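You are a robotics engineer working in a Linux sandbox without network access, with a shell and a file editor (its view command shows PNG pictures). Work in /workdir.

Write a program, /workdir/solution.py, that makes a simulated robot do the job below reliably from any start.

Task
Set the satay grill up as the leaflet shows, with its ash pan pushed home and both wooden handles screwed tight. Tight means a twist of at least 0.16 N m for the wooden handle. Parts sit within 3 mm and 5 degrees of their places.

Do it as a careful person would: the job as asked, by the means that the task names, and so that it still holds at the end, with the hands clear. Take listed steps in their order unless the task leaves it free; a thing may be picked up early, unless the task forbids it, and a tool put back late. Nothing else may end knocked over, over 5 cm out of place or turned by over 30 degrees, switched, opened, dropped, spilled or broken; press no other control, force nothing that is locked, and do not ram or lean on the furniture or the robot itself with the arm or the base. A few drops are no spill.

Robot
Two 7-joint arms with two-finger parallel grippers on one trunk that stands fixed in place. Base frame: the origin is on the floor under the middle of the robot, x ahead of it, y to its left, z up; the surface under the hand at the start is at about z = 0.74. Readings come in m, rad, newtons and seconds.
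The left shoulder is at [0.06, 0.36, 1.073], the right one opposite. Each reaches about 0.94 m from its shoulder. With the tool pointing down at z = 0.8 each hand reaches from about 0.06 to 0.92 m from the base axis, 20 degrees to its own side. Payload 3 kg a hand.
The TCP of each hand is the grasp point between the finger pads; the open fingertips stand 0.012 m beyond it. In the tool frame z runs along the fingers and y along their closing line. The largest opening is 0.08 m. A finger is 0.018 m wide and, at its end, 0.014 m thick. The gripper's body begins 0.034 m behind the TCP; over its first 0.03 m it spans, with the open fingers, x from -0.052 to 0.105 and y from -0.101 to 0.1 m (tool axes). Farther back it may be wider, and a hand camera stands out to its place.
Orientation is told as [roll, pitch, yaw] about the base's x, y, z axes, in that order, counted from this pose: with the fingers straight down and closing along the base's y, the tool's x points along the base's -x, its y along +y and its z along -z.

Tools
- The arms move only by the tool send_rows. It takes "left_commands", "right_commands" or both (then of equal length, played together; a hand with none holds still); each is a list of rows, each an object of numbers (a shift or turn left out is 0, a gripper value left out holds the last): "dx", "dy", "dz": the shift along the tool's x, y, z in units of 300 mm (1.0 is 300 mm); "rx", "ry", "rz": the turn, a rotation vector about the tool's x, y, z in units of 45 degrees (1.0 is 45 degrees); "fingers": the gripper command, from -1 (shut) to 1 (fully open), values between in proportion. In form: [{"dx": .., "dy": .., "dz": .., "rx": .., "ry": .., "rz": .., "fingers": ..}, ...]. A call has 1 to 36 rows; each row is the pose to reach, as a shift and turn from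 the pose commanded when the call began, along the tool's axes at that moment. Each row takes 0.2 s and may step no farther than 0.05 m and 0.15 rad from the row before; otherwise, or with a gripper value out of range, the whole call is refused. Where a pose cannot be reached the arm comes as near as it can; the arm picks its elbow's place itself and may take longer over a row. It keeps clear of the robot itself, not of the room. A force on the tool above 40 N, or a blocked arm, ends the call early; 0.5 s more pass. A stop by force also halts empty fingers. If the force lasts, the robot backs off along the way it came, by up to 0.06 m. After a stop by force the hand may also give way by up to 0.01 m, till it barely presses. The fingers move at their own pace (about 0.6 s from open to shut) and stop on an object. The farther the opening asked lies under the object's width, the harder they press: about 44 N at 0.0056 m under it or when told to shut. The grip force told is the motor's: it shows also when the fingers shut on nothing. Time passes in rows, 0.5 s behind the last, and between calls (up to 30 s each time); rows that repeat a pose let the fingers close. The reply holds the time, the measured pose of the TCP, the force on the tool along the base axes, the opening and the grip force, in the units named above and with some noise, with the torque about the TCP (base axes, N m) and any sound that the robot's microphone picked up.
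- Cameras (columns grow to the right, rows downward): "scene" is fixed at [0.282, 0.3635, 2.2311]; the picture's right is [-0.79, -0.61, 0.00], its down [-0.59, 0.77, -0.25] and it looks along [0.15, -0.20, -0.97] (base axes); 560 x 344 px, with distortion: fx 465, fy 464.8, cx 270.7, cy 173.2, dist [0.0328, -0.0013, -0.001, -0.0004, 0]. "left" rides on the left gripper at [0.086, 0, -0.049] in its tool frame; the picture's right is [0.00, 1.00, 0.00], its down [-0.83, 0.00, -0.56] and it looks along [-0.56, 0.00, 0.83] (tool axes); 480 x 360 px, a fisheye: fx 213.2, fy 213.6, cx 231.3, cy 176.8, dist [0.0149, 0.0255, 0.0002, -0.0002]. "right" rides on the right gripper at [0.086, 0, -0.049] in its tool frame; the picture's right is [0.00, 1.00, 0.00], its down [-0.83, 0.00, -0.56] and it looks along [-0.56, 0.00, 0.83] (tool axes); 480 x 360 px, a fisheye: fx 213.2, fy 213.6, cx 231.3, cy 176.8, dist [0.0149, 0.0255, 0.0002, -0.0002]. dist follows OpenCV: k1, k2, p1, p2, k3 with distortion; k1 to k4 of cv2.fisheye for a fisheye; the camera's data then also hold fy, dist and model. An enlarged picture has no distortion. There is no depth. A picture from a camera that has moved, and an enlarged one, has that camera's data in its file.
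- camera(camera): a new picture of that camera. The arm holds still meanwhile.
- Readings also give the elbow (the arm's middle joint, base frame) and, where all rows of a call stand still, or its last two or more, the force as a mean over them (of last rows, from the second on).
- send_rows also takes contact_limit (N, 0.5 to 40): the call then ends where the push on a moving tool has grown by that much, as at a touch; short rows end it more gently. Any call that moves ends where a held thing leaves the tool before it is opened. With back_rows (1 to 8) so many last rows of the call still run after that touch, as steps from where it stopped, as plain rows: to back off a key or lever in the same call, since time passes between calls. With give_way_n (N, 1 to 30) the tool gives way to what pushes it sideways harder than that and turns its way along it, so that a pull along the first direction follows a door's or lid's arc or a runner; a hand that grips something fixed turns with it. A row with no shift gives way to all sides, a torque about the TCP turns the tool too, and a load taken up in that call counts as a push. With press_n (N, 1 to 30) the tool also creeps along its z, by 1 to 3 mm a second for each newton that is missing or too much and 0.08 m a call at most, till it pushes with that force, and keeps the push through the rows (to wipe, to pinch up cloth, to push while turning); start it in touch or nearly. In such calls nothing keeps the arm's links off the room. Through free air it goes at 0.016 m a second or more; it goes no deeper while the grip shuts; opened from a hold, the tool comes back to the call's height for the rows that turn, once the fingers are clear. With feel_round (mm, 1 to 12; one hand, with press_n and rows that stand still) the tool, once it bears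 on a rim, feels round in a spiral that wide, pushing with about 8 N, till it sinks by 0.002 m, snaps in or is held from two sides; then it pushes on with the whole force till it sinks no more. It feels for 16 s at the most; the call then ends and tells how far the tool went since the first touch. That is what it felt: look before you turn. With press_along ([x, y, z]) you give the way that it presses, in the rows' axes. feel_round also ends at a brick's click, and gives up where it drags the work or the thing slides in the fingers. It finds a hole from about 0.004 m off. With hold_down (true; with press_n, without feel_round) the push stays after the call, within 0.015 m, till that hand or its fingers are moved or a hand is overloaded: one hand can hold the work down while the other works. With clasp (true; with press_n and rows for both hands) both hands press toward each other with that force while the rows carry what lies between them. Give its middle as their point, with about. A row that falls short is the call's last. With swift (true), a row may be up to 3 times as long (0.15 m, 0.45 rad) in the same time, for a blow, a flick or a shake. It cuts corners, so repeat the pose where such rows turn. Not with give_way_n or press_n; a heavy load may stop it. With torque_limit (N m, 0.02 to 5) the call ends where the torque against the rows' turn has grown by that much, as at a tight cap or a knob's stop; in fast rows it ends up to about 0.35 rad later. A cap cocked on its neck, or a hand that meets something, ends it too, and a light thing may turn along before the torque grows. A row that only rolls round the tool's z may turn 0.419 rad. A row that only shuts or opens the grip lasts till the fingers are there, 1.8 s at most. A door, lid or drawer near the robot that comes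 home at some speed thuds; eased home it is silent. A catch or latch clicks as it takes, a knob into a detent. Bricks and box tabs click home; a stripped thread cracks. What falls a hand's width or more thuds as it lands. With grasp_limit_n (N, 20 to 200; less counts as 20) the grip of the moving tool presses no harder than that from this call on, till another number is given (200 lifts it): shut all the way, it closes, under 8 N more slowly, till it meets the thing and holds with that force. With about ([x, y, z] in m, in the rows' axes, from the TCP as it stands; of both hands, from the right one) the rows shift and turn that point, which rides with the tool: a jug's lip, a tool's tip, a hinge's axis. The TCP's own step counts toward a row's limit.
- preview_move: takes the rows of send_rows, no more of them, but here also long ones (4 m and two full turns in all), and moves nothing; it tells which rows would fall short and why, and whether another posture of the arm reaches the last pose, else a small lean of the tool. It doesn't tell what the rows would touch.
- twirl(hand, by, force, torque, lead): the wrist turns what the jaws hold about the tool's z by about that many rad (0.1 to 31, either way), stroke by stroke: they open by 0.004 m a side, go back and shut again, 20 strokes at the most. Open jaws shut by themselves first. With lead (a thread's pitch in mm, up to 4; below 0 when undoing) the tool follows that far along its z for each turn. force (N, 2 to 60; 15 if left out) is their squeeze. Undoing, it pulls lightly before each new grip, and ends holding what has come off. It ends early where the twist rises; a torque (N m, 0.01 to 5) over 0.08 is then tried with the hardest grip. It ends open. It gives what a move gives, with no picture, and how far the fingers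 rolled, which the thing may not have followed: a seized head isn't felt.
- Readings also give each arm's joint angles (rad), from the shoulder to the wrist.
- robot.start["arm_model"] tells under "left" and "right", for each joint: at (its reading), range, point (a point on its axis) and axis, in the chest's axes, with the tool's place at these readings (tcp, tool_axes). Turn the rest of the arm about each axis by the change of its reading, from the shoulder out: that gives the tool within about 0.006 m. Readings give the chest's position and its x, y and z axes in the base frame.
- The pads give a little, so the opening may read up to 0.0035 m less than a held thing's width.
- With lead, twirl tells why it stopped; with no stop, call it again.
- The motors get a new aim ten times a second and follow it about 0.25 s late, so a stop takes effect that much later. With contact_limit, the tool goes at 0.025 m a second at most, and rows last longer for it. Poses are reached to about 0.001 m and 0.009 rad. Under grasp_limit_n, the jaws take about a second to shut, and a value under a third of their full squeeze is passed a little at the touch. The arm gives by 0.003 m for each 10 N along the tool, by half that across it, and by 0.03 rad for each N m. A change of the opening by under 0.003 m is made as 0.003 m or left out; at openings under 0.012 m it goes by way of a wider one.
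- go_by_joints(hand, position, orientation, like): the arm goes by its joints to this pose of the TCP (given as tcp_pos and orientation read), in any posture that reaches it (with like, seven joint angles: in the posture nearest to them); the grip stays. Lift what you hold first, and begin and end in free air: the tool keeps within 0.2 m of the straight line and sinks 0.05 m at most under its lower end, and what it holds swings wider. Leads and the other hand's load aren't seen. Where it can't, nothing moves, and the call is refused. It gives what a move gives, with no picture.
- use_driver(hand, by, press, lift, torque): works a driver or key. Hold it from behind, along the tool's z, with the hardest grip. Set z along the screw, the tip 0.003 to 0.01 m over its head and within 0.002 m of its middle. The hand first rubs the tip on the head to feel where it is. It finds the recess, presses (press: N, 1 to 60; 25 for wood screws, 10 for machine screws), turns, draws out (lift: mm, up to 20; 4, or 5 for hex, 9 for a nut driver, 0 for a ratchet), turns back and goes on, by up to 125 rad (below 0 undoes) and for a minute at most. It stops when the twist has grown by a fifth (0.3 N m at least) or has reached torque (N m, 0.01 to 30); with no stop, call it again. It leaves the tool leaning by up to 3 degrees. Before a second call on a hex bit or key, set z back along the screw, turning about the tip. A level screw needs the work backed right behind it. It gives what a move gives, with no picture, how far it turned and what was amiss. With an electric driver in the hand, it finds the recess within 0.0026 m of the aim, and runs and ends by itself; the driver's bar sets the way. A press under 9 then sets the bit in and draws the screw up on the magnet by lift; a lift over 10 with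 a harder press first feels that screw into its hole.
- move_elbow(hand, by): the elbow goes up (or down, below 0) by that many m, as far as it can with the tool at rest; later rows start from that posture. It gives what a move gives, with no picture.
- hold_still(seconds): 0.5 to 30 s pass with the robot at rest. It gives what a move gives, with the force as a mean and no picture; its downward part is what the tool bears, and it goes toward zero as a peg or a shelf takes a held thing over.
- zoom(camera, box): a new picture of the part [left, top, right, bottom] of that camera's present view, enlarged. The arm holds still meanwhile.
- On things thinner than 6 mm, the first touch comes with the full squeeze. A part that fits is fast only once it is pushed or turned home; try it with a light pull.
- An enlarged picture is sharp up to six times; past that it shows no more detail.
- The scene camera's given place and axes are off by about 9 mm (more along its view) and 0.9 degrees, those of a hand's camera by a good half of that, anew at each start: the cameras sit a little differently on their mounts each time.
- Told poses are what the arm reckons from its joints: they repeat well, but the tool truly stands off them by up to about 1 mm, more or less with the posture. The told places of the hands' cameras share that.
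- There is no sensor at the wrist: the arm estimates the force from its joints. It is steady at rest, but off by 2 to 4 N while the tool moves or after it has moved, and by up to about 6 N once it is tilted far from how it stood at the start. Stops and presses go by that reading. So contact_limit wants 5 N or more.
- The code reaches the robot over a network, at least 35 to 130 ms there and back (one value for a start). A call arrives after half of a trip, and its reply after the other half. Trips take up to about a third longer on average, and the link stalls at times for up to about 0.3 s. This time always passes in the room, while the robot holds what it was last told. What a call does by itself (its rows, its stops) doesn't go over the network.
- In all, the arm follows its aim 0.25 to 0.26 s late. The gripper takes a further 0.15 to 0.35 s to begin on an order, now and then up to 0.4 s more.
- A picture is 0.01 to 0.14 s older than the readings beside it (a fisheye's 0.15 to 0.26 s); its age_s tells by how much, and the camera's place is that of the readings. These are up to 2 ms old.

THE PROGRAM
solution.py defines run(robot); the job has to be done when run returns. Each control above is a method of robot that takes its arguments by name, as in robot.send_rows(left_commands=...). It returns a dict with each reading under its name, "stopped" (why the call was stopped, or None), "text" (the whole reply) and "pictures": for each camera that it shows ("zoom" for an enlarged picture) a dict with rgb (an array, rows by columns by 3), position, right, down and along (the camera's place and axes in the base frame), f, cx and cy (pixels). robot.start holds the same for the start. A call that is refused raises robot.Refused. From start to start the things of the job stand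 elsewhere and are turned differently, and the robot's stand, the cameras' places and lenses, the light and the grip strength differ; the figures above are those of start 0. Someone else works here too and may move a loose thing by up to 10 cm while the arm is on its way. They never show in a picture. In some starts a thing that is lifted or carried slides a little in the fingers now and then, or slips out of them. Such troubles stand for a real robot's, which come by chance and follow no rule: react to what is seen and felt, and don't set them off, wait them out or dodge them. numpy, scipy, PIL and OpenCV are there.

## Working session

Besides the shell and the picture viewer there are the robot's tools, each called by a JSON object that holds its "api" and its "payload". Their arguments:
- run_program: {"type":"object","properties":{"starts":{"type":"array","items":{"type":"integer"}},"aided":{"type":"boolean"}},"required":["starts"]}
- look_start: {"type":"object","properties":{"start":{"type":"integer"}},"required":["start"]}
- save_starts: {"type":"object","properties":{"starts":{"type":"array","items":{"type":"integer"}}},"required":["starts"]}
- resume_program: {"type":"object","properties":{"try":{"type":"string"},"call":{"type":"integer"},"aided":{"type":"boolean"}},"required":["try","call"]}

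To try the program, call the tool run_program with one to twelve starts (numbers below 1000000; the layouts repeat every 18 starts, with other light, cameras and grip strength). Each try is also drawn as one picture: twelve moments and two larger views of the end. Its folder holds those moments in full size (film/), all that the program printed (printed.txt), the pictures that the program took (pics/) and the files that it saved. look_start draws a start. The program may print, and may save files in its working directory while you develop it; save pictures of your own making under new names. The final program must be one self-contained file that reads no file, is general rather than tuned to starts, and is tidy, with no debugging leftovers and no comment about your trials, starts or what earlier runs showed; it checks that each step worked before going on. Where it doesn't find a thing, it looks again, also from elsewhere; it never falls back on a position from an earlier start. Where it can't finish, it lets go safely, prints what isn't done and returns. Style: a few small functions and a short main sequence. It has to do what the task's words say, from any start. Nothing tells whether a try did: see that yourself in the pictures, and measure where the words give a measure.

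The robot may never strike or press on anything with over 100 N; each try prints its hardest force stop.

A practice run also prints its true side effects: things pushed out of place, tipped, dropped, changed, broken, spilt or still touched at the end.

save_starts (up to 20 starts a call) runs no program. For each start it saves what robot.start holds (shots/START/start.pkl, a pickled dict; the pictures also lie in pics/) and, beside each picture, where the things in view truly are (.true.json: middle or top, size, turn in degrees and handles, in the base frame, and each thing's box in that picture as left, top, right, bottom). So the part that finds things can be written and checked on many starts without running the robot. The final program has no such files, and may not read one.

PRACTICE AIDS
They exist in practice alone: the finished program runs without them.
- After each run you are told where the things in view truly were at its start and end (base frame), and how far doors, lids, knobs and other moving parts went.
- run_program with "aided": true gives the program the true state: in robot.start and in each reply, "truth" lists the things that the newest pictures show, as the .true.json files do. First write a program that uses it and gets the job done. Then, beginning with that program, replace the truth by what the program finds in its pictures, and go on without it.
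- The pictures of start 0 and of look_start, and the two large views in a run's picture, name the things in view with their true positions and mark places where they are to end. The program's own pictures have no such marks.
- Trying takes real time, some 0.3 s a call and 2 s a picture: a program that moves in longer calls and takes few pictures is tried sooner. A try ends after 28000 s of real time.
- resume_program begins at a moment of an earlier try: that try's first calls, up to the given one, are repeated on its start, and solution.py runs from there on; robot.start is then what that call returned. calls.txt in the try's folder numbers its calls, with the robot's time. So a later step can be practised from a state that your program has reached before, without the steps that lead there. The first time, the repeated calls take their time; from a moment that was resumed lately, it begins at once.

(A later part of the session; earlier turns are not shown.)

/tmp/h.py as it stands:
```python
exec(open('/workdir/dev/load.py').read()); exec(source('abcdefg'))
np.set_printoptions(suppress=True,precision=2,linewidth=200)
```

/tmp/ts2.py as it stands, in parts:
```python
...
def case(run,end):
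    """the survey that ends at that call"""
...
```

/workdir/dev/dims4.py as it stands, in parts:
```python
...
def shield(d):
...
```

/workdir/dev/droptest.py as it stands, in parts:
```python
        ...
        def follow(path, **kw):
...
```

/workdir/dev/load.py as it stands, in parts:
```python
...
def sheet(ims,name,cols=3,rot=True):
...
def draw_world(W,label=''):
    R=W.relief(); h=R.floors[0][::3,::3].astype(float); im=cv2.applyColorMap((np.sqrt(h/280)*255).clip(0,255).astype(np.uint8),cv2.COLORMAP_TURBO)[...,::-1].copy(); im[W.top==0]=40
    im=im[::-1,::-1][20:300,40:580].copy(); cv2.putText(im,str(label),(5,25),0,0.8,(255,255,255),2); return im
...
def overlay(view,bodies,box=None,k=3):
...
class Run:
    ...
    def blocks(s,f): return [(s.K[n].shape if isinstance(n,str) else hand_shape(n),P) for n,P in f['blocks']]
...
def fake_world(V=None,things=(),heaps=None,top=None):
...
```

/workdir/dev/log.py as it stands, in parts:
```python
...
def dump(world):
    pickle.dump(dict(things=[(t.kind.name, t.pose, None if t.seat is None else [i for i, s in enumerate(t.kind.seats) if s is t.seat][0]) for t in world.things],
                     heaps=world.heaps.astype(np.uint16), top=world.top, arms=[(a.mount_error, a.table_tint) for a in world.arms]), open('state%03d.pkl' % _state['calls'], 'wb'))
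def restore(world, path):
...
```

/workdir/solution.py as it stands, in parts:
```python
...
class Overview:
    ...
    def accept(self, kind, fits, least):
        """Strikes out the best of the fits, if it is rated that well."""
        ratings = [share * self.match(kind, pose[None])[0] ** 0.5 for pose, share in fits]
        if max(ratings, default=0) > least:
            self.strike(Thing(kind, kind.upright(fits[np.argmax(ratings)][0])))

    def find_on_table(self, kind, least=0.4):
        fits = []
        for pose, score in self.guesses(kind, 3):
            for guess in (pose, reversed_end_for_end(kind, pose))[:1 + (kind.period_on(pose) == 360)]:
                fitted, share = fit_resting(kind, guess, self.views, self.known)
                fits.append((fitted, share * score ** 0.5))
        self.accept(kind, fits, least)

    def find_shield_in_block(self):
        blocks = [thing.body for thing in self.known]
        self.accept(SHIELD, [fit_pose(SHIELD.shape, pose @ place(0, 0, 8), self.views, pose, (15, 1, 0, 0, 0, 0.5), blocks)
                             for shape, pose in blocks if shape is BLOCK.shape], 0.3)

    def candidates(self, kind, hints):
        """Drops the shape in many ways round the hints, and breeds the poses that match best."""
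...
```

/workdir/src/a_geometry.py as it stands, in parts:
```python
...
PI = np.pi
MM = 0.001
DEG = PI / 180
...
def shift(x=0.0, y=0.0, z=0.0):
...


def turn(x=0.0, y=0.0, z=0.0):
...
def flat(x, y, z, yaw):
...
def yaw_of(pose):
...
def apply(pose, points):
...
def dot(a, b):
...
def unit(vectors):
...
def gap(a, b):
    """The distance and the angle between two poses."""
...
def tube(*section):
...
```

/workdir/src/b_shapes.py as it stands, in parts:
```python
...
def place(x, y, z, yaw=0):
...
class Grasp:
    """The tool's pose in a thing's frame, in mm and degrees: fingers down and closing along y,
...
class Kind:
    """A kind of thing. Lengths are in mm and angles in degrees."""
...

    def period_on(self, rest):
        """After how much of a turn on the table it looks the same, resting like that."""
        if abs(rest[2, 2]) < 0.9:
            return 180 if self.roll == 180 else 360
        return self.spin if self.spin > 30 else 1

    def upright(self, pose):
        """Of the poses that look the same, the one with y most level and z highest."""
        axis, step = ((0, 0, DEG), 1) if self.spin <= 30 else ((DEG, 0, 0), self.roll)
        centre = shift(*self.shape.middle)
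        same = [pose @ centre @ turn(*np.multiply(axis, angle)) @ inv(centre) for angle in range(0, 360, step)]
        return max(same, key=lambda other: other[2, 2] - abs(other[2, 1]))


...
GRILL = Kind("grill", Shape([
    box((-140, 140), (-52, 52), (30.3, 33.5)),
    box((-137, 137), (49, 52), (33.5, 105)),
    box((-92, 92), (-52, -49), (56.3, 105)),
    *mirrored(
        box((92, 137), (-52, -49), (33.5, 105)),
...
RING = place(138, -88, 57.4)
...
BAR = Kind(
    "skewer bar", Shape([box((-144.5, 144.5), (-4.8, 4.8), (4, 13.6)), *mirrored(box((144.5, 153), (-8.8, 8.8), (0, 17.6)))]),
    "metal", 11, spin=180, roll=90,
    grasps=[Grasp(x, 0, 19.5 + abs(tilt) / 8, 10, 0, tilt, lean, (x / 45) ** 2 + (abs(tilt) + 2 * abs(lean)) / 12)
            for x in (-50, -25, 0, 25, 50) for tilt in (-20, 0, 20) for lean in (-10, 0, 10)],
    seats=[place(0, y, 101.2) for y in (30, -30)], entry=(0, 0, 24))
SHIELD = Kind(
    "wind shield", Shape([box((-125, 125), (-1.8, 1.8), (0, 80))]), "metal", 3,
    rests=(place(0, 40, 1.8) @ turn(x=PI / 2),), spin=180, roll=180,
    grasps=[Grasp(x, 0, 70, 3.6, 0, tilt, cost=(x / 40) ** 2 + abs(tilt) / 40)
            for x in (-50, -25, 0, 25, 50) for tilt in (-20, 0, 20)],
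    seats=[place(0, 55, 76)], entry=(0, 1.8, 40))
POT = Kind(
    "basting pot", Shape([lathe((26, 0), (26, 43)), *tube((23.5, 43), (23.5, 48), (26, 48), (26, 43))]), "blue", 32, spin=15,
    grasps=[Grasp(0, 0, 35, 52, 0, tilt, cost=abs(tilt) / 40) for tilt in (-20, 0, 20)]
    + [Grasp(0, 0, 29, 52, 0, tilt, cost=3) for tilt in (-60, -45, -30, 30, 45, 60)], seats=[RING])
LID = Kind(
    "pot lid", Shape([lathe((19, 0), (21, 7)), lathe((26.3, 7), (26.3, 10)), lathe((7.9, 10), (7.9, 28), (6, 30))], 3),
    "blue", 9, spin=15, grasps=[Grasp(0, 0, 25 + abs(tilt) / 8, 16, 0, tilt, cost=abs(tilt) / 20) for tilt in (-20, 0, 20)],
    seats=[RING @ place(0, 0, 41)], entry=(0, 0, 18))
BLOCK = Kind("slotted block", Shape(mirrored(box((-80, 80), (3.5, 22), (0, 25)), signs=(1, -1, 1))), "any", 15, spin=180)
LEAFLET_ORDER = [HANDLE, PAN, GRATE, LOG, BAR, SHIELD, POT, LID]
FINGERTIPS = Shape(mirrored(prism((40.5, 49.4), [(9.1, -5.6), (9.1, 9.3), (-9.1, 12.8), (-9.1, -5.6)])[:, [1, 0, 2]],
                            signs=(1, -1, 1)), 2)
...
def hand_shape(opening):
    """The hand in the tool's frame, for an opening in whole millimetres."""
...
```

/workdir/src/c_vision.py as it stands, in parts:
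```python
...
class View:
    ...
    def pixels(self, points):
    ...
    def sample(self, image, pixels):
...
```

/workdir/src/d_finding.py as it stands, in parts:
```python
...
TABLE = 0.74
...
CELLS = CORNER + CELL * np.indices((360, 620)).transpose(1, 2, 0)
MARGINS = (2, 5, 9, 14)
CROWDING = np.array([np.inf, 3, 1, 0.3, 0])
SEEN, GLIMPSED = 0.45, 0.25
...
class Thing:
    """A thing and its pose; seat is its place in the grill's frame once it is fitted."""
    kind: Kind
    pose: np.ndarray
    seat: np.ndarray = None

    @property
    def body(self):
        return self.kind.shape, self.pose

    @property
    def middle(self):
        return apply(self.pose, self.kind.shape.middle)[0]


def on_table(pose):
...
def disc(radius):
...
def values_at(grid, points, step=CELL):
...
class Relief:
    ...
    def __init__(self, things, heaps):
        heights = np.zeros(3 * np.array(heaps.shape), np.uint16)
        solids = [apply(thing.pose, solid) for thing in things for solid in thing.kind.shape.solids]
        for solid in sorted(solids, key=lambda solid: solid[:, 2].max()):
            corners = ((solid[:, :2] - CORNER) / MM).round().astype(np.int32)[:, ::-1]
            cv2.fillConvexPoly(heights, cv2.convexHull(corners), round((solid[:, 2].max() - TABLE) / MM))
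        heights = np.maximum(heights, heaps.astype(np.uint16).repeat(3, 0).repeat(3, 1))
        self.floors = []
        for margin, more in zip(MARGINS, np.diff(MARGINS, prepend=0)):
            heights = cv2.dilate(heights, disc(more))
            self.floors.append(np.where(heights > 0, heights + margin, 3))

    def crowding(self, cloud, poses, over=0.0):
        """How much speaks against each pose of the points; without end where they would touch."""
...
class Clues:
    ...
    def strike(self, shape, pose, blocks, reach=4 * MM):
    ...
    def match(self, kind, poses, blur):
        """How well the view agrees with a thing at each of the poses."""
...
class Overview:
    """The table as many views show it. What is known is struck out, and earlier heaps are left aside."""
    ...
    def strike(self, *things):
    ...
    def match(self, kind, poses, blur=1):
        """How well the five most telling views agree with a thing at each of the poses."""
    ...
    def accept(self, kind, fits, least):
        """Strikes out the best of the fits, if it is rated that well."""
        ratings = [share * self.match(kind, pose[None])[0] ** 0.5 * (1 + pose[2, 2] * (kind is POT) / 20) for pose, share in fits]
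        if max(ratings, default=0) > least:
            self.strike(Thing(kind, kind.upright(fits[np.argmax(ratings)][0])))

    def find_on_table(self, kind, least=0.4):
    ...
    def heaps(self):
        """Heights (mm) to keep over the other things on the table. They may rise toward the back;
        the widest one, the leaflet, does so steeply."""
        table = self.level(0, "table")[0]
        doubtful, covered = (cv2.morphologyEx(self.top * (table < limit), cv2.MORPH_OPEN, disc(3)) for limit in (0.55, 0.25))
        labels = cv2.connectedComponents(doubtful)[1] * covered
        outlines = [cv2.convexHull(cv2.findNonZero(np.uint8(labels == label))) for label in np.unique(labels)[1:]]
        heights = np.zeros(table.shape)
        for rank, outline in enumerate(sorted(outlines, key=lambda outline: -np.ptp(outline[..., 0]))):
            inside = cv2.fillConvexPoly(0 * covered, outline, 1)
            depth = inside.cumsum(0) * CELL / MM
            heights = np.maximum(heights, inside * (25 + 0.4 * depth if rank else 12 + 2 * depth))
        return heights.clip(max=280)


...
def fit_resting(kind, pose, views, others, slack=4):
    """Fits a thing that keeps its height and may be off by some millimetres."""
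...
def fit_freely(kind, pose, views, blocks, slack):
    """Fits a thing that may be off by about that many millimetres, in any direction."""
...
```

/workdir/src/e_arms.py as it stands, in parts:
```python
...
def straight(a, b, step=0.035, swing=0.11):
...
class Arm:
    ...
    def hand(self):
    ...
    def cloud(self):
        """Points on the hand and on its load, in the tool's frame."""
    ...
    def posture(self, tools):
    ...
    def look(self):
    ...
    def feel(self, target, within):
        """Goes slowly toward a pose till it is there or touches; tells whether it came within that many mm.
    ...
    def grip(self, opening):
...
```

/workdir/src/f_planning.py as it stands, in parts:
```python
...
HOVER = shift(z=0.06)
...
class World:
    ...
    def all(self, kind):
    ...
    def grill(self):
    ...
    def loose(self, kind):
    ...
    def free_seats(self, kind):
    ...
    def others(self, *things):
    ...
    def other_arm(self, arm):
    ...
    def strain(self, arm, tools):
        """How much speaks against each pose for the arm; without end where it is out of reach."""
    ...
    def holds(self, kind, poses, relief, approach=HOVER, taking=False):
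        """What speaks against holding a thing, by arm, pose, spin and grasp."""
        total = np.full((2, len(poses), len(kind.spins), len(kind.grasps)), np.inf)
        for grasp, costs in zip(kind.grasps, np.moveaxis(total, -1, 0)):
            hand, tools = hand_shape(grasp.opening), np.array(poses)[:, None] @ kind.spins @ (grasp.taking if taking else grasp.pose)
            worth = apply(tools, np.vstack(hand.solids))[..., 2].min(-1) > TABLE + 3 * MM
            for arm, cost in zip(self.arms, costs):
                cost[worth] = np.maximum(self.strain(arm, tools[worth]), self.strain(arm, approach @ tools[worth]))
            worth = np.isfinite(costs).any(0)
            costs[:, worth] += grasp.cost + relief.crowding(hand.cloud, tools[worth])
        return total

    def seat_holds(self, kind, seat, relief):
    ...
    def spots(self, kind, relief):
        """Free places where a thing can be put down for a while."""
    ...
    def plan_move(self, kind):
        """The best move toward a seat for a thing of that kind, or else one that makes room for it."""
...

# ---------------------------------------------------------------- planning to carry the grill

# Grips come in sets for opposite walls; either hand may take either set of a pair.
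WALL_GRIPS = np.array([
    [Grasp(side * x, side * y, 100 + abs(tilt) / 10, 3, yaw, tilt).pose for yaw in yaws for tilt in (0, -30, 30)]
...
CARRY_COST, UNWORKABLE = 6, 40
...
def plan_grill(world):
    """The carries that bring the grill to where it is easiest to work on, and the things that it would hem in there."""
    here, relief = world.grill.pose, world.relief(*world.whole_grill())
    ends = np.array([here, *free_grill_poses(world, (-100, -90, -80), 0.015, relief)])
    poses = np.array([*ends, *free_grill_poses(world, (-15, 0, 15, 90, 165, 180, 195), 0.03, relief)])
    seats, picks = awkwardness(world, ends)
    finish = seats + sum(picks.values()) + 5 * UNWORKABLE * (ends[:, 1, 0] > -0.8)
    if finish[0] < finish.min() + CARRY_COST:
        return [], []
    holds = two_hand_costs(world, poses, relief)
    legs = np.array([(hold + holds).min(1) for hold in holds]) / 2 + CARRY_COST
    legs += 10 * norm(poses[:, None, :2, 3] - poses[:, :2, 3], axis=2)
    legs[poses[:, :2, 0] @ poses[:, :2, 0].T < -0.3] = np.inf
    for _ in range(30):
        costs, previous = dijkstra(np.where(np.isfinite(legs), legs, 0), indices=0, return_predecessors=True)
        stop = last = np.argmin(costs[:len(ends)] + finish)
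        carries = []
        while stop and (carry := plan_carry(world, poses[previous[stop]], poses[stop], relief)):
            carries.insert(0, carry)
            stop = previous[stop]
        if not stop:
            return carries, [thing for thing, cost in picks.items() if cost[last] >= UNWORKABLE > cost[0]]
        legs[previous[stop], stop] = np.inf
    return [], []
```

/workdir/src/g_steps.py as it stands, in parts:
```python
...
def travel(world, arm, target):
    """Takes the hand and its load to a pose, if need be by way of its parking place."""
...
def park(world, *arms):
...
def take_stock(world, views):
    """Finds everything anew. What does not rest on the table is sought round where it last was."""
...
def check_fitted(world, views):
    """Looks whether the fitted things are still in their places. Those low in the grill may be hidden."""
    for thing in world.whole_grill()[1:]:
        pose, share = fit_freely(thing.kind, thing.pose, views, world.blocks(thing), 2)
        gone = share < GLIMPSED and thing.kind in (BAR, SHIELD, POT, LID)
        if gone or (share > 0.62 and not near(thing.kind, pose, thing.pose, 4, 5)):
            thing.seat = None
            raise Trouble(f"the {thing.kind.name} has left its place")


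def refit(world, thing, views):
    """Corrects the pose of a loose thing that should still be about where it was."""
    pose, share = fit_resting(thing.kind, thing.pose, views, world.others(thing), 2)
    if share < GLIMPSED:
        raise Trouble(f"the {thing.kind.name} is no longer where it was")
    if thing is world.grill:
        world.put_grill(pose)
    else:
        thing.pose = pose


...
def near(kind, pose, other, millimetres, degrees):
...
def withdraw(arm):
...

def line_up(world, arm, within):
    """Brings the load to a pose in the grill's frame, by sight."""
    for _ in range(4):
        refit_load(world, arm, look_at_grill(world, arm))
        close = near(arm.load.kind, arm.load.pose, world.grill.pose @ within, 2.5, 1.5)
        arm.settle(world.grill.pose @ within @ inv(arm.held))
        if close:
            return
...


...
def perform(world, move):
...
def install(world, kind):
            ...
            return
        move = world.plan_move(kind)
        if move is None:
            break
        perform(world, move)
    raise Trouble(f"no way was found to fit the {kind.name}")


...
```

View /workdir/runs/023_start86/film.png

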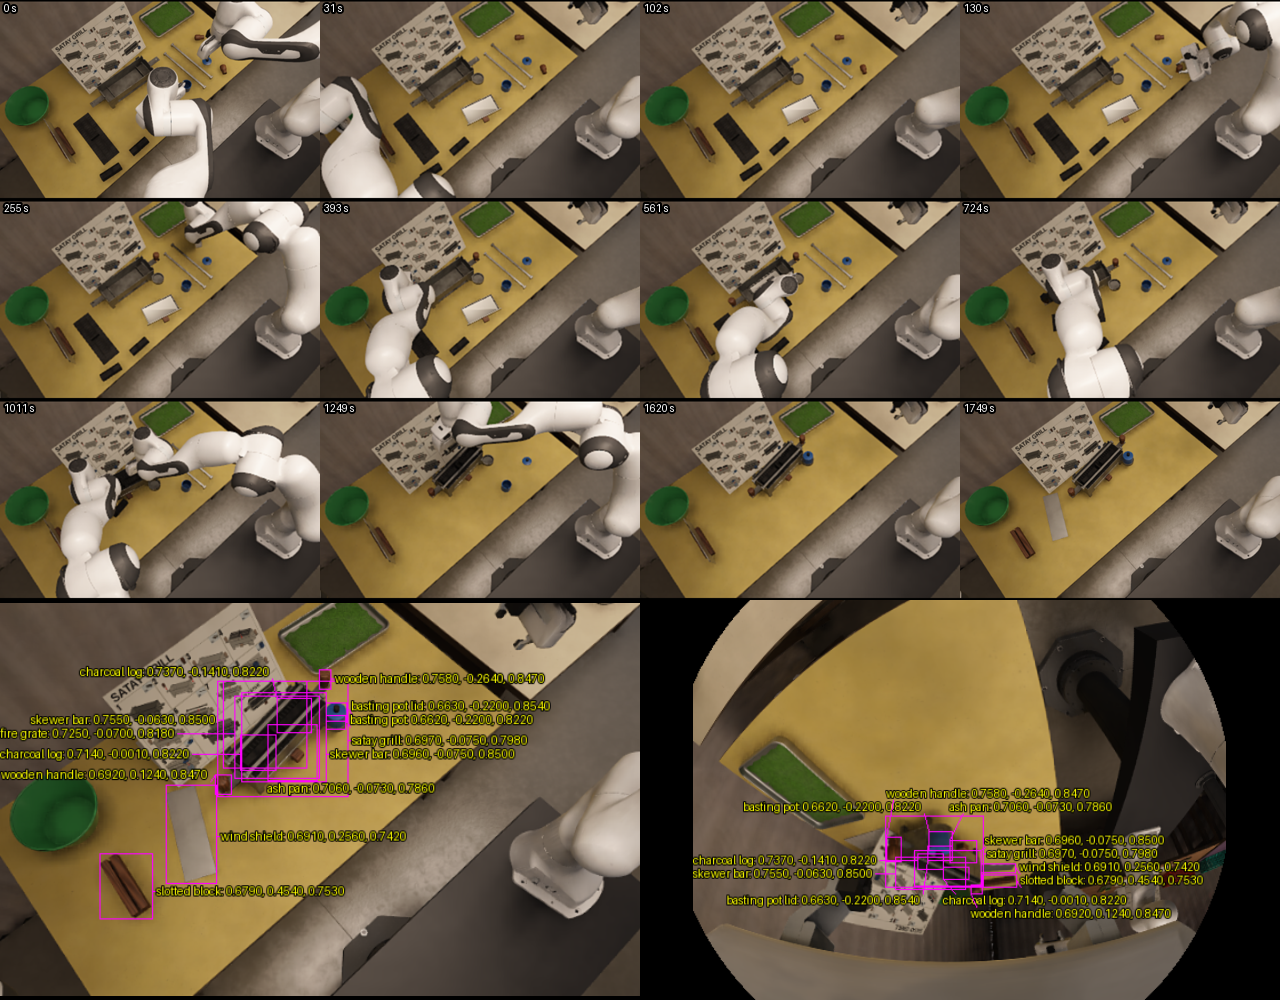

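```bash
cd /workdir && rm -rf /tmp/src_023b && cp -r src /tmp/src_023b && python - <<'E'
def sub(p,a,b):
    p='src/'+p; s=open(p).read(); assert s.count(a)==1,(p,a,s.count(a)); open(p,'w').write(s.replace(a,b))
sub('b_shapes.py','''*tube((23.5, 43), (23.5, 48), (26, 48), (26, 43))]), "blue", 32, spin=15,
    grasps=[Grasp(0, 0, 35, 52, 0, tilt, cost=abs(tilt) / 40) for tilt in (-20, 0, 20)]
    + [Grasp(0, 0, 29, 52, 0, tilt, cost=3) for tilt in (-60, -45, -30, 30, 45, 60)], seats=[RING])''',
'''*tube((23.5, 43), (23.5, 48), (26, 48), (26, 43))]),
    "blue", 32, rests=(shift(), place(-24, 0, 26) @ turn(y=PI / 2)), spin=15,
    grasps=[Grasp(0, 0, 35, 52, 0, tilt, cost=abs(tilt) / 40) for tilt in (-20, 0, 20)]
    + [Grasp(0, 0, 29, 52, 0, side * tilt, cost=3) for side in (-1, 1) for tilt in (30, 45, 60, 90, 120)], seats=[RING])''')
sub('b_shapes.py','''    "blue", 9, spin=15, grasps=[Grasp(0, 0, 25 + abs(tilt) / 8, 16, 0, tilt, cost=abs(tilt) / 20) for tilt in (-20, 0, 20)],
''','''    "blue", 9, spin=15,
    grasps=[Grasp(0, 0, 25 + abs(tilt) / 8, 16, 0, tilt, cost=abs(tilt) / 20) for tilt in (-20, 0, 20)]
    + [Grasp(side * 9, 0, 20, 16, 0, side * 90, cost=3) for side in (-1, 1)],
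''')
sub('b_shapes.py','''for x in (-50, -25, 0, 25, 50) for tilt in (-20, 0, 20)],
    seats=[place(0, 55, 76)]''','''for x in (-70, -50, -25, 0, 25, 50, 70) for tilt in (-20, 0, 20)],
    seats=[place(0, 55, 76)]''')
sub('d_finding.py','''        heights = np.zeros(3 * np.array(heaps.shape), np.uint16)
''','''        heights = np.full(3 * np.array(heaps.shape), -PIT, np.int16)
''')
sub('d_finding.py','heaps.astype(np.uint16)','heaps.astype(np.int16)')
sub('d_finding.py','np.where(heights > 0, heights + margin, 3)','heights + np.where(heights > 0, margin, 3).astype(np.int16)')
sub('d_finding.py','MARGINS = (2','PIT = 200\nMARGINS = (2')
sub('d_finding.py','''        the widest one, the leaflet, does so steeply."""''','''        the widest one, the leaflet, does so steeply. In front of the table the hands may go lower."""''')
sub('d_finding.py','''        return heights.clip(max=280)
''','''        grown = cv2.dilate(self.top, disc(3))
        return heights.clip(max=280) - PIT * (grown.cumsum(0) == 0) * grown.any(0)
''')
sub('d_finding.py','''        ratings = [share * self.match(kind, pose[None])[0] ** 0.5 * (1 + pose[2, 2] * (kind is POT) / 20) for pose, share in fits]
        if max(ratings, default=0) > least:
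            self.strike(Thing(kind, kind.upright(fits[np.argmax(ratings)][0])))
''','''        ratings = [share * self.match(kind, pose[None])[0] ** 0.5 for pose, share in fits]
        if max(ratings, default=0) > least:
            pose = fits[np.argmax(ratings)][0]
            if kind is POT:
                pose = max(pose, pose @ MOUTH @ turn(x=PI), key=self.hollowness)
            self.strike(Thing(kind, kind.upright(pose)))

    def hollowness(self, pot):
        """How dark the pot's mouth shows. Its outline alone is the same from both ends."""
        weights, darks = [], []
        for view, clues in zip(self.views, self.clues):
            mouth = inv(view.pose) @ pot @ MOUTH
            pixel = view.pixels(mouth[None, None, :3, 3])
            shown = view.sample(clues.free, pixel).item() > norm(mouth[:3, 3])
            weights.append(shown * max(0, -unit(mouth[:3, 3]) @ mouth[:3, 2]) ** 2)
            darks.append(1 / view.sample(view.image, pixel).sum() ** 0.5)
        return np.dot(weights, darks) / (sum(weights) + 0.05)
''')
sub('b_shapes.py','''LID = Kind(''','''MOUTH = place(0, 0, 48)
LID = Kind(''')
sub('f_planning.py','''            worth = apply(tools, np.vstack(hand.solids))[..., 2].min(-1) > TABLE + 3 * MM
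''','''            corners = apply(tools, np.vstack(hand.solids))
            worth = (corners[..., 2] > TABLE + (values_at(self.heaps, corners) + 3) * MM).all(-1)
''')
sub('f_planning.py','''    finish = seats + sum(picks.values()) + 5 * UNWORKABLE * (ends[:, 1, 0] > -0.8)
''','''    finish = seats + 5 * UNWORKABLE * (ends[:, 1, 0] > -0.8)
    finish += sum(cost * (1 + (cost[0] >= UNWORKABLE) / 2) for cost in picks.values())
''')
sub('f_planning.py','''

# ---------------------------------------------------------------- planning to carry the grill
''','''

def plan_stroke(world, start, end, relief):
    """The arm and the tool poses that draw the flat shield from one place to another, if there are any."""
    start = max(start, start @ turn(z=PI), key=lambda pose: pose[:2, 0] @ end[:2, 0])
    path = np.array([start, *straight(start, end, 0.015, 0.06)])
    touching = np.isinf(relief.crowding(SHIELD.shape.cloud[::3], path @ SHIELD.rests[0], 4 * MM))
    if touching[5:].any():
        return None
    strokes = [(arm, path @ Grasp(30, 0, 15.6, 80, yaw).pose) for arm in world.arms for yaw in (90, -90)]
    costs = [(world.strain(arm, tools) + relief.crowding(hand_shape(80).cloud, tools, 2 * MM)).max()
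             + np.where(abs(np.diff(arm.posture(tools).joints, axis=0)).max() < 0.6, 0, np.inf) for arm, tools in strokes]
    return strokes[np.argmin(costs)] if min(costs) < np.inf else None


def plan_slide(world, shield):
    """A stroke that makes the flat shield jut out over the table's front edge, or else brings it nearer there."""
    start, relief = on_table(shield.pose @ shift(*SHIELD.shape.middle)), world.relief(shield)
    edge = CELLS[world.top.argmax(0), range(CELLS.shape[1])][world.top.any(0)]
    juts = np.array([flat(x + 0.03, y, TABLE, yaw * DEG) for x, y in edge[40:-40:15] for yaw in (-30, -15, 0, 15, 30)])
    stops = [spot @ inv(SHIELD.rests[0]) for spot in world.spots(SHIELD, relief)]
    stops = [stop for stop in stops if gap(start, stop)[0] > 0.04]
    costs = [*world.holds(SHIELD, juts @ SHIELD.rests[0], relief).min((0, 2, 3)), *(50 * stop[0, 3] for stop in stops)]
    ends = [(cost + 5 * gap(start, end)[0] - abs(start[:2, 0] @ end[:2, 0]), end) for cost, end in zip(costs, [*juts, *stops])]
    for cost, end in sorted(ends, key=lambda pair: pair[0]):
        if cost < np.inf and (stroke := plan_stroke(world, start, end, relief)):
            return stroke
    return None


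# ---------------------------------------------------------------- planning to carry the grill
''')
sub('g_steps.py','''        pose, share = fit_freely(thing.kind, thing.pose, views, world.blocks(thing), 2)
        gone = share < GLIMPSED and thing.kind in (BAR, SHIELD, POT, LID)
        if gone or (share > 0.62 and not near(thing.kind, pose, thing.pose, 4, 5)):
''','''        (_, kept), (pose, share) = (fit_freely(thing.kind, thing.pose, views, world.blocks(thing), slack) for slack in (0.6, 2))
        gone = max(kept, share) < GLIMPSED and thing.kind in (BAR, SHIELD, POT, LID)
        if gone or (share > max(0.62, kept + 0.12) and not near(thing.kind, pose, thing.pose, 4, 5)):
''')
sub('g_steps.py','''def refit(world, thing, views):
    """Corrects the pose of a loose thing that should still be about where it was."""
    pose, share = fit_resting(thing.kind, thing.pose, views, world.others(thing), 2)
''','''def refit(world, thing, views, slack=2):
    """Corrects the pose of a loose thing that should still be about where it was."""
    pose, share = fit_resting(thing.kind, thing.pose, views, world.others(thing), slack)
''')
sub('g_steps.py','''def line_up(world, arm, within):''','''def slide(world, thing, arm, tools):
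    """Draws a flat thing along the table under the open fingertips."""
    park(world, world.other_arm(arm))
    arm.grip(0.08)
    travel(world, arm, HOVER @ tools[0])
    refit(world, thing, [arm.look()])
    arm.feel(tools[0], 2)
    arm.follow(tools, press_n=7)
    thing.pose = tools[-1] @ inv(tools[0]) @ thing.pose
    withdraw(arm)
    refit(world, thing, [arm.look()], 10)


def line_up(world, arm, within):''')
sub('g_steps.py','''        move = world.plan_move(kind)
        if move is None:
            break
        perform(world, move)
''','''        if move := world.plan_move(kind):
            perform(world, move)
        elif stroke := kind is SHIELD and plan_slide(world, *world.loose(SHIELD)):
            slide(world, *world.loose(SHIELD), *stroke)
        else:
            break
''')
E
sed -i 's/heaps=world.heaps.astype(np.uint16)/heaps=world.heaps.astype(np.int16)/; s/'"'carry_grill', 'let_go'"'/'"'carry_grill', 'slide', 'let_go'"'/' dev/log.py
cat > /tmp/u5.py <<'E'
exec(open('/tmp/ts2.py').read())
_h=Overview.hollowness
def hol(s,p):
    r=_h(s,p); print('[hollow %.4f z %s]'%(r,p[:3,2]),end=' '); return r
Overview.hollowness=hol
ims=[]
for run,end in [('023_start86',731),('023_start89',670),('023_start84',563)]:
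    V,W,truth=case(run,end)
    try: take_stock(W,V)
    except Trouble as e: print(e)
    print()
    for kind in (POT,SHIELD):
      for k in range(4):
        if not W.free_seats(kind): break
        t0=time.time(); m=W.plan_move(kind)
        if m:
            print(kind.name,'move',m.thing.kind.name,m.arm.name,[i for i,x in enumerate(m.thing.kind.grasps) if x is m.grasp],m.end[:3,3],m.end[:3,2],m.seat is not None,'tool',(m.start@m.grasp.pose)[:3,2:].T,'%.0fs'%(time.time()-t0)); m.thing.pose,m.thing.seat=m.end,m.seat
        elif kind is SHIELD:
            sh=W.loose(SHIELD)[0]; st=plan_slide(W,sh); 
            if not st: print('none'); break
            a,T=st; print('slide',a.name,T[0][:3,3],T[-1][:3,3],yaw_of(T[0])/DEG,yaw_of(T[-1])/DEG,'%.0fs'%(time.time()-t0)); ims.append(draw_world(W)); sh.pose=T[-1]@inv(T[0])@sh.pose; ims.append(draw_world(W))
        else: print('none'); break
sheet(ims,'pics/u5.png',2,False)
E
sed -i 's/h=R.floors\[0\]\[::3,::3\].astype(float)/h=R.floors[0][::3,::3].astype(float).clip(0)/; s/im\[W.top==0\]=40/im[(W.top==0)\&(h<4)]=40/' dev/load.py; python /tmp/u5.py
```

```text
shi 0.63 blo 0.65 
slide left [0.72 0.24 0.76] [0.43 0.17 0.76] 66.76558267645717 60.00000000000002 0s
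slide left [0.43 0.17 0.76] [0.43 0.17 0.76] 60.00000000000001 60.00000000000002 0s
slide left [0.43 0.17 0.76] [0.43 0.17 0.76] 60.00000000000001 60.00000000000002 0s
slide left [0.43 0.17 0.76] [0.43 0.17 0.76] 60.000000000000036 60.00000000000002 0s
shi 0.36! blo 0.66 shi 0.02! shi 0.52 
none
pot 0.29! lid 0.46 shi 0.03! blo 0.41 shi 0.60 pot 0.77 [hollow 0.0056 z [0.95 0.32 0.03]] [hollow 0.0035 z [-0.95 -0.32 -0.03]] 
basting pot move basting pot left [12] [0.44 0.28 0.77] [0.5  0.87 0.  ] False tool [[ 0.5   0.17 -0.85]
 [ 0.55  0.07  0.77]] 4s
basting pot move basting pot left [11] [0.6  0.07 0.8 ] [-0. -0.  1.] True tool [[ 0.   -0.   -1.  ]
 [ 0.45  0.3   0.77]] 0s
wind shield move wind shield left [10] [0.76 0.18 0.82] [-0. -0.  1.] True tool [[ 0.   -0.   -1.  ]
 [ 0.53  0.58  0.82]] 0s
```

```bash
cd /workdir && cat > /tmp/u6.py <<'E'
exec(open('/tmp/ts2.py').read())
import os
def stock(run,end):
    f=f'/tmp/stock_{run}_{end}.pkl'; K={k.name:k for k in LEAFLET_ORDER+[GRILL,BLOCK]}
    if not os.path.exists(f):
        V,W,truth=case(run,end); take_stock(W,V)
        pickle.dump(([(t.kind.name,t.pose,None if t.seat is None else [i for i,s in enumerate(t.kind.seats) if s is t.seat][0]) for t in W.things],W.heaps,W.top),open(f,'wb'))
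    T,h,top=pickle.load(open(f,'rb')); return fake_world(None,[Thing(K[n],p,None if k is None else K[n].seats[k]) for n,p,k in T],h,top)
if __name__=='__main__':
    W=stock('023_start86',731); sh=W.loose(SHIELD)[0]; a,T=plan_slide(W,sh); sh.pose=T[-1]@inv(T[0])@sh.pose; rel=W.relief(sh)
    st=W.holds(SHIELD,[sh.pose],rel,taking=True); en=W.seat_holds(SHIELD,SHIELD.seats[0],rel)
    print(sh.pose.round(3)); print(st.reshape(4,-1)); print(en.reshape(4,-1))
    W2=stock('023_start89',670); print(W2.loose(SHIELD)[0].pose.round(3))
    sheet([draw_world(W),draw_world(W2)],'pics/u5.png',2,False)
E
python /tmp/u6.py
```

```text
shi 0.63 blo 0.65 [[-0.87 -0.    0.5   0.39]
 [ 0.5  -0.    0.87  0.15]
 [ 0.    1.    0.    0.74]
 [ 0.    0.    0.    1.  ]]
[[inf inf inf inf inf inf inf inf inf inf inf inf inf inf inf inf inf inf inf inf inf]
 [inf inf inf inf inf inf inf inf inf inf inf inf inf inf inf inf inf inf inf inf inf]
 [inf inf inf inf inf inf inf inf inf inf inf inf inf inf inf inf inf inf inf inf inf]
 [inf inf inf inf inf inf inf inf inf inf inf inf inf inf inf inf inf inf inf inf inf]]
[[4.01  inf  inf 2.53  inf  inf 2.16  inf  inf  inf  inf  inf  inf  inf  inf  inf  inf  inf  inf  inf  inf]
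 [ inf  inf  inf  inf  inf  inf  inf  inf  inf  inf  inf  inf  inf  inf  inf  inf  inf  inf  inf  inf  inf]
 [ inf  inf 5.28  inf  inf 3.3   inf 3.15 1.82  inf 1.85 1.58  inf 1.92 1.84 5.01 3.17 2.93 6.3  4.51 5.07]
 [5.03 4.04 5.76 2.84 2.73 4.99 1.72 1.64  inf 1.44 1.85  inf 1.75 3.15  inf 3.3   inf  inf 5.28  inf  inf]]
shi 0.36! blo 0.66 shi 0.02! shi 0.52 [[-0.02 -0.07  1.    0.72]
 [ 1.    0.01  0.02  0.3 ]
 [-0.01  1.    0.07  0.74]
 [ 0.    0.    0.    1.  ]]
```

View /workdir/pics/u5.png

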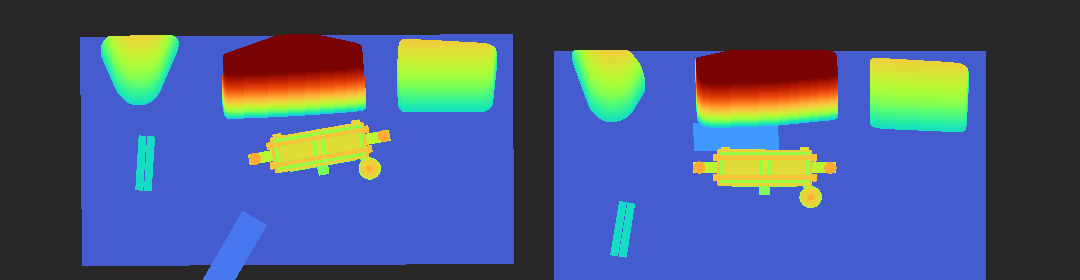

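```bash
cd /workdir && cat > /tmp/sub.py <<'E'
def sub(p,a,b):
    import glob
    p=glob.glob('/workdir/src/'+p[0]+'_*')[0]; s=open(p).read(); assert s.count(a)==1,(p,a,s.count(a)); open(p,'w').write(s.replace(a,b))
def cut(p,a,b,new):
    """replaces from a up to (not including) b"""
    import glob
    p=glob.glob('/workdir/src/'+p[0]+'_*')[0]; s=open(p).read(); assert s.count(a)==1,(p,a,s.count(a)); i=s.index(a); j=s.index(b,i+1) if b else len(s); open(p,'w').write(s[:i]+new+s[j:])
E
python - <<'E'
exec(open('/tmp/sub.py').read())
cut('b','    @property\n    def spins','    def period_on','''    def turned(self, *rotation):
        return shift(*self.shape.middle) @ turn(*rotation) @ shift(*-self.shape.middle)

    @property
    def spins(self):
        """The turns that make no difference to where it is gripped."""
        flips = [shift()] + [self.turned(PI)] * (self.roll == 180)
        return np.array([flip @ turn(z=angle * DEG) for flip in flips for angle in range(0, 360, self.spin)])

''')
sub('b','''        centre = shift(*self.shape.middle)
        same = [pose @ centre @ turn(*np.multiply(axis, angle)) @ inv(centre) for angle in range(0, 360, step)]
''','''        same = [pose @ self.turned(*np.multiply(axis, angle)) for angle in range(0, 360, step)]
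''')
cut('f','def plan_stroke','\n# ---------------------------------------------------------------- planning to carry','''# ---------------------------------------------------------------- planning to slide the shield

PRESSES = [Grasp(side * x, 0, 15.6 + abs(tilt) / 9, 80, yaw, tilt, cost=(x + abs(tilt)) / 30)
           for side in (-1, 1) for x in (30, 65) for yaw in (90, -90) for tilt in (-25, 0, 25)]


def plan_stroke(world, start, end, relief):
    """The arm and the tool poses that draw the flat shield from one place to another, if there are any.
    It may rub along what it touches at first."""
    start = max(start, start @ turn(z=PI), key=lambda pose: pose[:2, 0] @ end[:2, 0])
    path, hand = np.array([start, *straight(start, end, 0.015, 0.06)]), hand_shape(80).cloud
    overlaps = (values_at(relief.floors[0], apply(path @ SHIELD.rests[0], SHIELD.shape.cloud), MM) > 3).sum(1)
    if (overlaps > 2 * np.minimum.accumulate(overlaps)).any():
        return None
    best = np.inf, None
    for arm, press in product(world.arms, PRESSES):
        tools = path @ press.pose
        cost = press.cost + world.strain(arm, tools).max()
        smooth = abs(np.diff(arm.posture(tools).joints, axis=0)).max() < 0.6
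        if cost < best[0] and smooth and values_at(world.top, apply(tools[-1], FINGERTIPS.cloud)).all():
            best = min(best, (cost + relief.crowding(hand, tools, 2 * MM).max(), (arm, tools)), key=lambda found: found[0])
    return best[1]


def plan_slide(world, shield):
    """A stroke that makes the flat shield jut out over the table's front edge, or else one on the way there."""
    start, relief = on_table(shield.pose @ shift(*SHIELD.shape.middle)), world.relief(shield)
    edge = CELLS[world.top.argmax(0), range(CELLS.shape[1])][world.top.any(0)]
    juts = np.array([flat(x + 0.03, y, TABLE, yaw * DEG) for x, y in edge[40:-40:15] for yaw in (-30, -15, 0, 15, 30)])
    stops = [spot @ inv(SHIELD.rests[0]) for spot in world.spots(SHIELD, relief)]
    costs = [*world.holds(SHIELD, juts @ SHIELD.rests[0], relief).min((0, 2, 3)), *(50 * stop[0, 3] for stop in stops)]
    ends = [(cost + 5 * gap(start, end)[0] - abs(start[:2, 0] @ end[:2, 0]), end) for cost, end in zip(costs, [*juts, *stops])]
    ends = [end for cost, end in sorted(ends, key=lambda pair: pair[0]) if cost < np.inf and gap(start, end)[0] > 0.04]
    lengthwise = [start @ shift(side * x) for x in (0.2, 0.12) for side in (-1, 1)]
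    return next(filter(None, (plan_stroke(world, start, end, relief) for end in ends + lengthwise)), None)

''')
E
cat > /tmp/u5.py <<'E'
__name__='x'; exec(open('/tmp/u6.py').read())
def play(W,ims=None,kind=SHIELD):
  out=[]
  for k in range(6):
    if not W.free_seats(kind): break
    t0=time.time(); m=W.plan_move(kind)
    if m:
        out.append(f"move {m.thing.kind.name} {m.arm.name} {[i for i,x in enumerate(m.thing.kind.grasps) if x is m.grasp]} seat {m.seat is not None} tool {(m.start@m.grasp.pose)[:3,2]} {(m.start@m.grasp.pose)[:3,3]} {time.time()-t0:.0f}s"); m.thing.pose,m.thing.seat=m.end,m.seat
    else:
        sh=W.loose(SHIELD)[0]; st=plan_slide(W,sh); 
        if not st: out.append('none'); break
        a,T=st; out.append(f"slide {a.name} {T[0][:2,3]} {T[-1][:2,3]} z {T[0][:3,2]} turn {gap(T[0],T[-1])[1]/DEG:.0f} {time.time()-t0:.0f}s"); sh.pose=T[-1]@inv(T[0])@sh.pose
        if ims is not None: ims.append(draw_world(W))
  return out
if 1:
  ims=[]
  for run,end in [('023_start86',731),('023_start89',670)]:
    W=stock(run,end); ims.append(draw_world(W)); print(*play(W,ims),sep='\n')
  sheet(ims,'pics/u5.png',3,False)
E
python /tmp/u5.py
```

```text
slide left [0.72 0.24] [0.43 0.17] z [-0.17 -0.39 -0.91] turn 7 1s
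move wind shield left [3] seat True tool [0.77 0.64 0.  ] [0.35 0.19 0.74] 0s
none
```

```bash
cd /workdir && cat > /tmp/u7.py <<'E'
__name__='x'; exec(open('/tmp/u6.py').read())
W=world=stock('023_start89',670); sh=W.loose(SHIELD)[0]; start, relief = on_table(sh.pose @ shift(*SHIELD.shape.middle)), world.relief(sh)
print(start, inv(W.grill.pose)@start)
for d in (0.2,-0.2,0.12,-0.12):
    end=start@shift(d); path=np.array([start, *straight(start, end, 0.015, 0.06)])
    print(d,(values_at(relief.floors[0], apply(path @ SHIELD.rests[0], SHIELD.shape.cloud), MM) > 3).sum(1))
path=np.array([start, *straight(start, start@shift(0.12), 0.015, 0.06)]); hand=hand_shape(80).cloud
for x,y,yaw,tilt in product((65,),(0,20,-20),(90,-90),(-25,-12,0,12,25)):
    T=path@Grasp(x,y,15.6+abs(tilt)/9,80,yaw,tilt).pose; P=apply(T[0],hand); bad=P[:,2]+2*MM<TABLE+values_at(relief.floors[0],P,MM)*MM
    print(x,y,yaw,tilt,[round(W.strain(a,T).max(),1) for a in W.arms],relief.crowding(hand,T,2*MM), bad.sum(), (hand[bad].mean(0)/MM).round() if bad.any() else '')
V,_,_=case('023_start89',670)
sheet([overlay(v,[sh.body],k=1) for v in V],'pics/u5.png',4,False)
E
python /tmp/u7.py
```

```text
[[-0.02 -1.    0.    0.76]
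 [ 1.   -0.02  0.    0.3 ]
 [ 0.    0.    1.    0.74]
 [ 0.    0.    0.    1.  ]] [[-1.    0.02  0.   -0.09]
 [-0.02 -1.   -0.    0.09]
 [-0.   -0.    1.    0.  ]
 [ 0.    0.    0.    1.  ]]
0.2 [104  96  95  90  88  79  71  65  58  51  47  35  23  13   8]
-0.2 [104 102 108 105 105 103 105  95  89  82  76  65  61  54  47]
0.12 [104  95  96  93  87  82  74  65  63  56]
-0.12 [104 104 104 110 106 104 109 102  91  85]
65 0 90 -25 [np.float64(inf), np.float64(inf)] [inf inf inf inf inf inf inf inf inf inf] 949 [  51.    6. -146.]
65 0 90 -12 [np.float64(1.2), np.float64(inf)] [inf inf inf inf inf inf 0.3 0.3 0.3 0.3] 279 [ 70.   1. -69.]
65 0 90 0 [np.float64(1.2), np.float64(inf)] [inf inf inf inf inf inf 3.  0.3 0.  0. ] 244 [ 58.   2. -67.]
65 0 90 12 [np.float64(1.4), np.float64(inf)] [inf inf inf inf inf inf inf inf inf 0.3] 315 [ 10.  18. -71.]
65 0 90 25 [np.float64(1.8), np.float64(inf)] [inf inf inf inf inf inf inf inf inf inf] 351 [-32.  25. -82.]
65 0 -90 -25 [np.float64(0.3), np.float64(inf)] [inf inf inf inf inf inf inf inf inf inf] 461 [ 50. -19. -80.]
65 0 -90 -12 [np.float64(0.4), np.float64(inf)] [inf inf inf inf inf inf inf inf inf 0.3] 305 [ 57. -18. -75.]
65 0 -90 0 [np.float64(0.4), np.float64(inf)] [inf inf inf inf inf inf inf 0.3 0.  0. ] 158 [ 55.  -4. -64.]
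65 0 -90 12 [np.float64(0.4), np.float64(inf)] [inf inf inf inf inf inf inf 0.3 0.3 0.3] 165 [  2.  -5. -63.]
65 0 -90 25 [np.float64(inf), np.float64(inf)] [inf inf inf inf inf inf inf inf inf inf] 870 [ -35.  -10. -151.]
65 20 90 -25 [np.float64(2.3), np.float64(inf)] [inf inf inf inf inf inf 1.  0.3 0.3 0.3] 362 [ 64.   1. -88.]
65 20 90 -12 [np.float64(1.2), np.float64(inf)] [inf inf inf inf inf inf inf  1.  0.  0.] 288 [ 46.   6. -64.]
65 20 90 0 [np.float64(1.2), np.float64(inf)] [inf inf inf inf inf inf inf inf 3.  0.3] 374 [ 13.  25. -61.]
65 20 90 12 [np.float64(1.4), np.float64(inf)] [inf inf inf inf inf inf inf inf inf inf] 428 [-17.  31. -68.]
65 20 90 25 [np.float64(1.8), np.float64(inf)] [inf inf inf inf inf inf inf inf inf inf] 614 [-26.  19. -76.]
65 20 -90 -25 [np.float64(0.3), np.float64(inf)] [inf inf inf inf inf inf inf inf inf inf] 620 [ 34. -22. -77.]
65 20 -90 -12 [np.float64(0.3), np.float64(inf)] [inf inf inf inf inf inf inf inf inf inf] 422 [ 41. -31. -71.]
65 20 -90 0 [np.float64(0.4), np.float64(inf)] [inf inf inf inf inf inf inf inf 3.  0.3] 298 [ 48. -30. -64.]
65 20 -90 12 [np.float64(0.4), np.float64(inf)] [inf inf inf inf inf inf inf  1.  0.  0.] 107 [ 57. -16. -64.]
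65 20 -90 25 [np.float64(2.3), np.float64(inf)] [inf inf inf inf inf inf inf 0.3 0.3 0.3] 203 [-28.  -3. -98.]
65 -20 90 -25 [np.float64(inf), np.float64(inf)] [inf inf inf inf inf inf inf inf inf inf] 1640 [  39.   14. -132.]
65 -20 90 -12 [np.float64(1.2), np.float64(inf)] [inf inf inf inf inf inf inf inf inf inf] 589 [ 53.  10. -74.]
65 -20 90 0 [np.float64(1.2), np.float64(inf)] [inf inf inf inf inf inf  3.  3.  3.  1.] 280 [ 72.   2. -66.]
65 -20 90 12 [np.float64(1.4), np.float64(inf)] [inf inf inf inf inf inf inf 1.  0.3 0.3] 231 [ 60.   5. -64.]
65 -20 90 25 [np.float64(1.7), np.float64(inf)] [inf inf inf inf inf inf inf inf inf 0.3] 284 [  2.  20. -77.]
65 -20 -90 -25 [np.float64(0.3), np.float64(inf)] [inf inf inf inf inf inf inf inf inf 0.3] 384 [ 60. -15. -79.]
65 -20 -90 -12 [np.float64(0.4), np.float64(inf)] [inf inf inf inf inf inf inf 1.  0.3 0.3] 220 [ 58.  -6. -63.]
65 -20 -90 0 [np.float64(0.4), np.float64(inf)] [inf inf inf inf inf inf inf  3.  3.  1.] 229 [ 14.  -7. -58.]
65 -20 -90 12 [np.float64(1.1), np.float64(inf)] [inf inf inf inf inf inf inf inf inf inf] 514 [-20. -13. -70.]
65 -20 -90 25 [np.float64(inf), np.float64(inf)] [inf inf inf inf inf inf inf inf inf inf] 1546 [ -32.  -16. -137.]
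```

View /workdir/runs/023_start89/film.png

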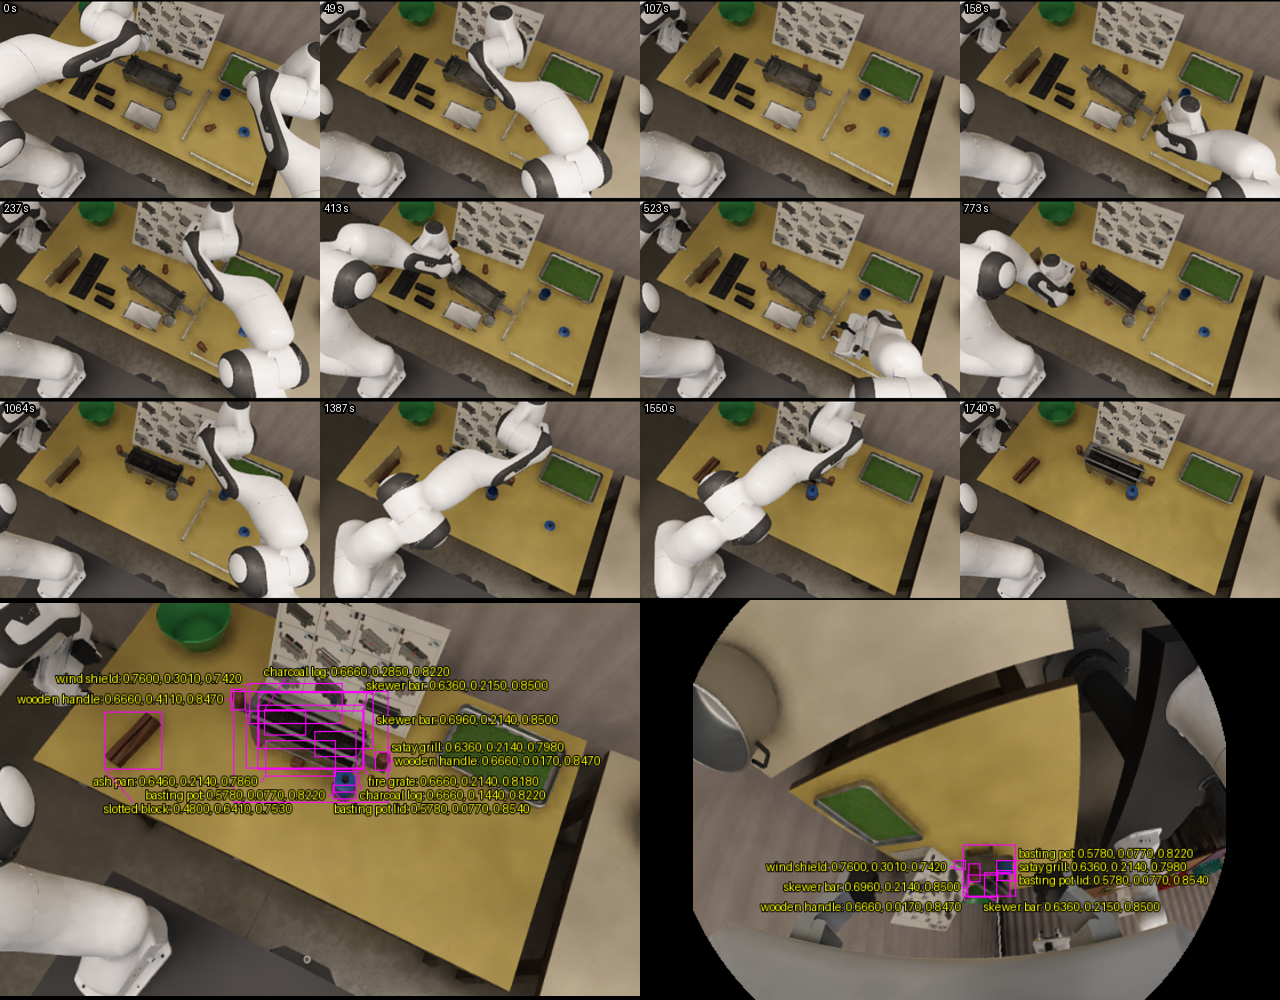

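```bash
cd /workdir && cat > /tmp/u7.py <<'E'
__name__='x'; exec(open('/tmp/u6.py').read())
W=world=stock('023_start89',670); sh=W.loose(SHIELD)[0]; start, relief = on_table(sh.pose @ shift(*SHIELD.shape.middle)), world.relief(sh)
path=np.array([start, *straight(start, start@shift(0.12), 0.015, 0.06)]); hand=hand_shape(14).cloud
for x,y,yaw,tilt in product((100,112),(0,20,-20),range(0,360,30),(-45,-30,0,30,45)):
    T=path@Grasp(x,y,15.6+abs(tilt)/9,80,yaw,tilt).pose; c=relief.crowding(hand,T,2*MM).max()
    if c<np.inf: print(x,y,yaw,tilt,[float(round(W.strain(a,T).max(),1)) for a in W.arms],c)
E
python /tmp/u7.py
```

```text
(no output)
```

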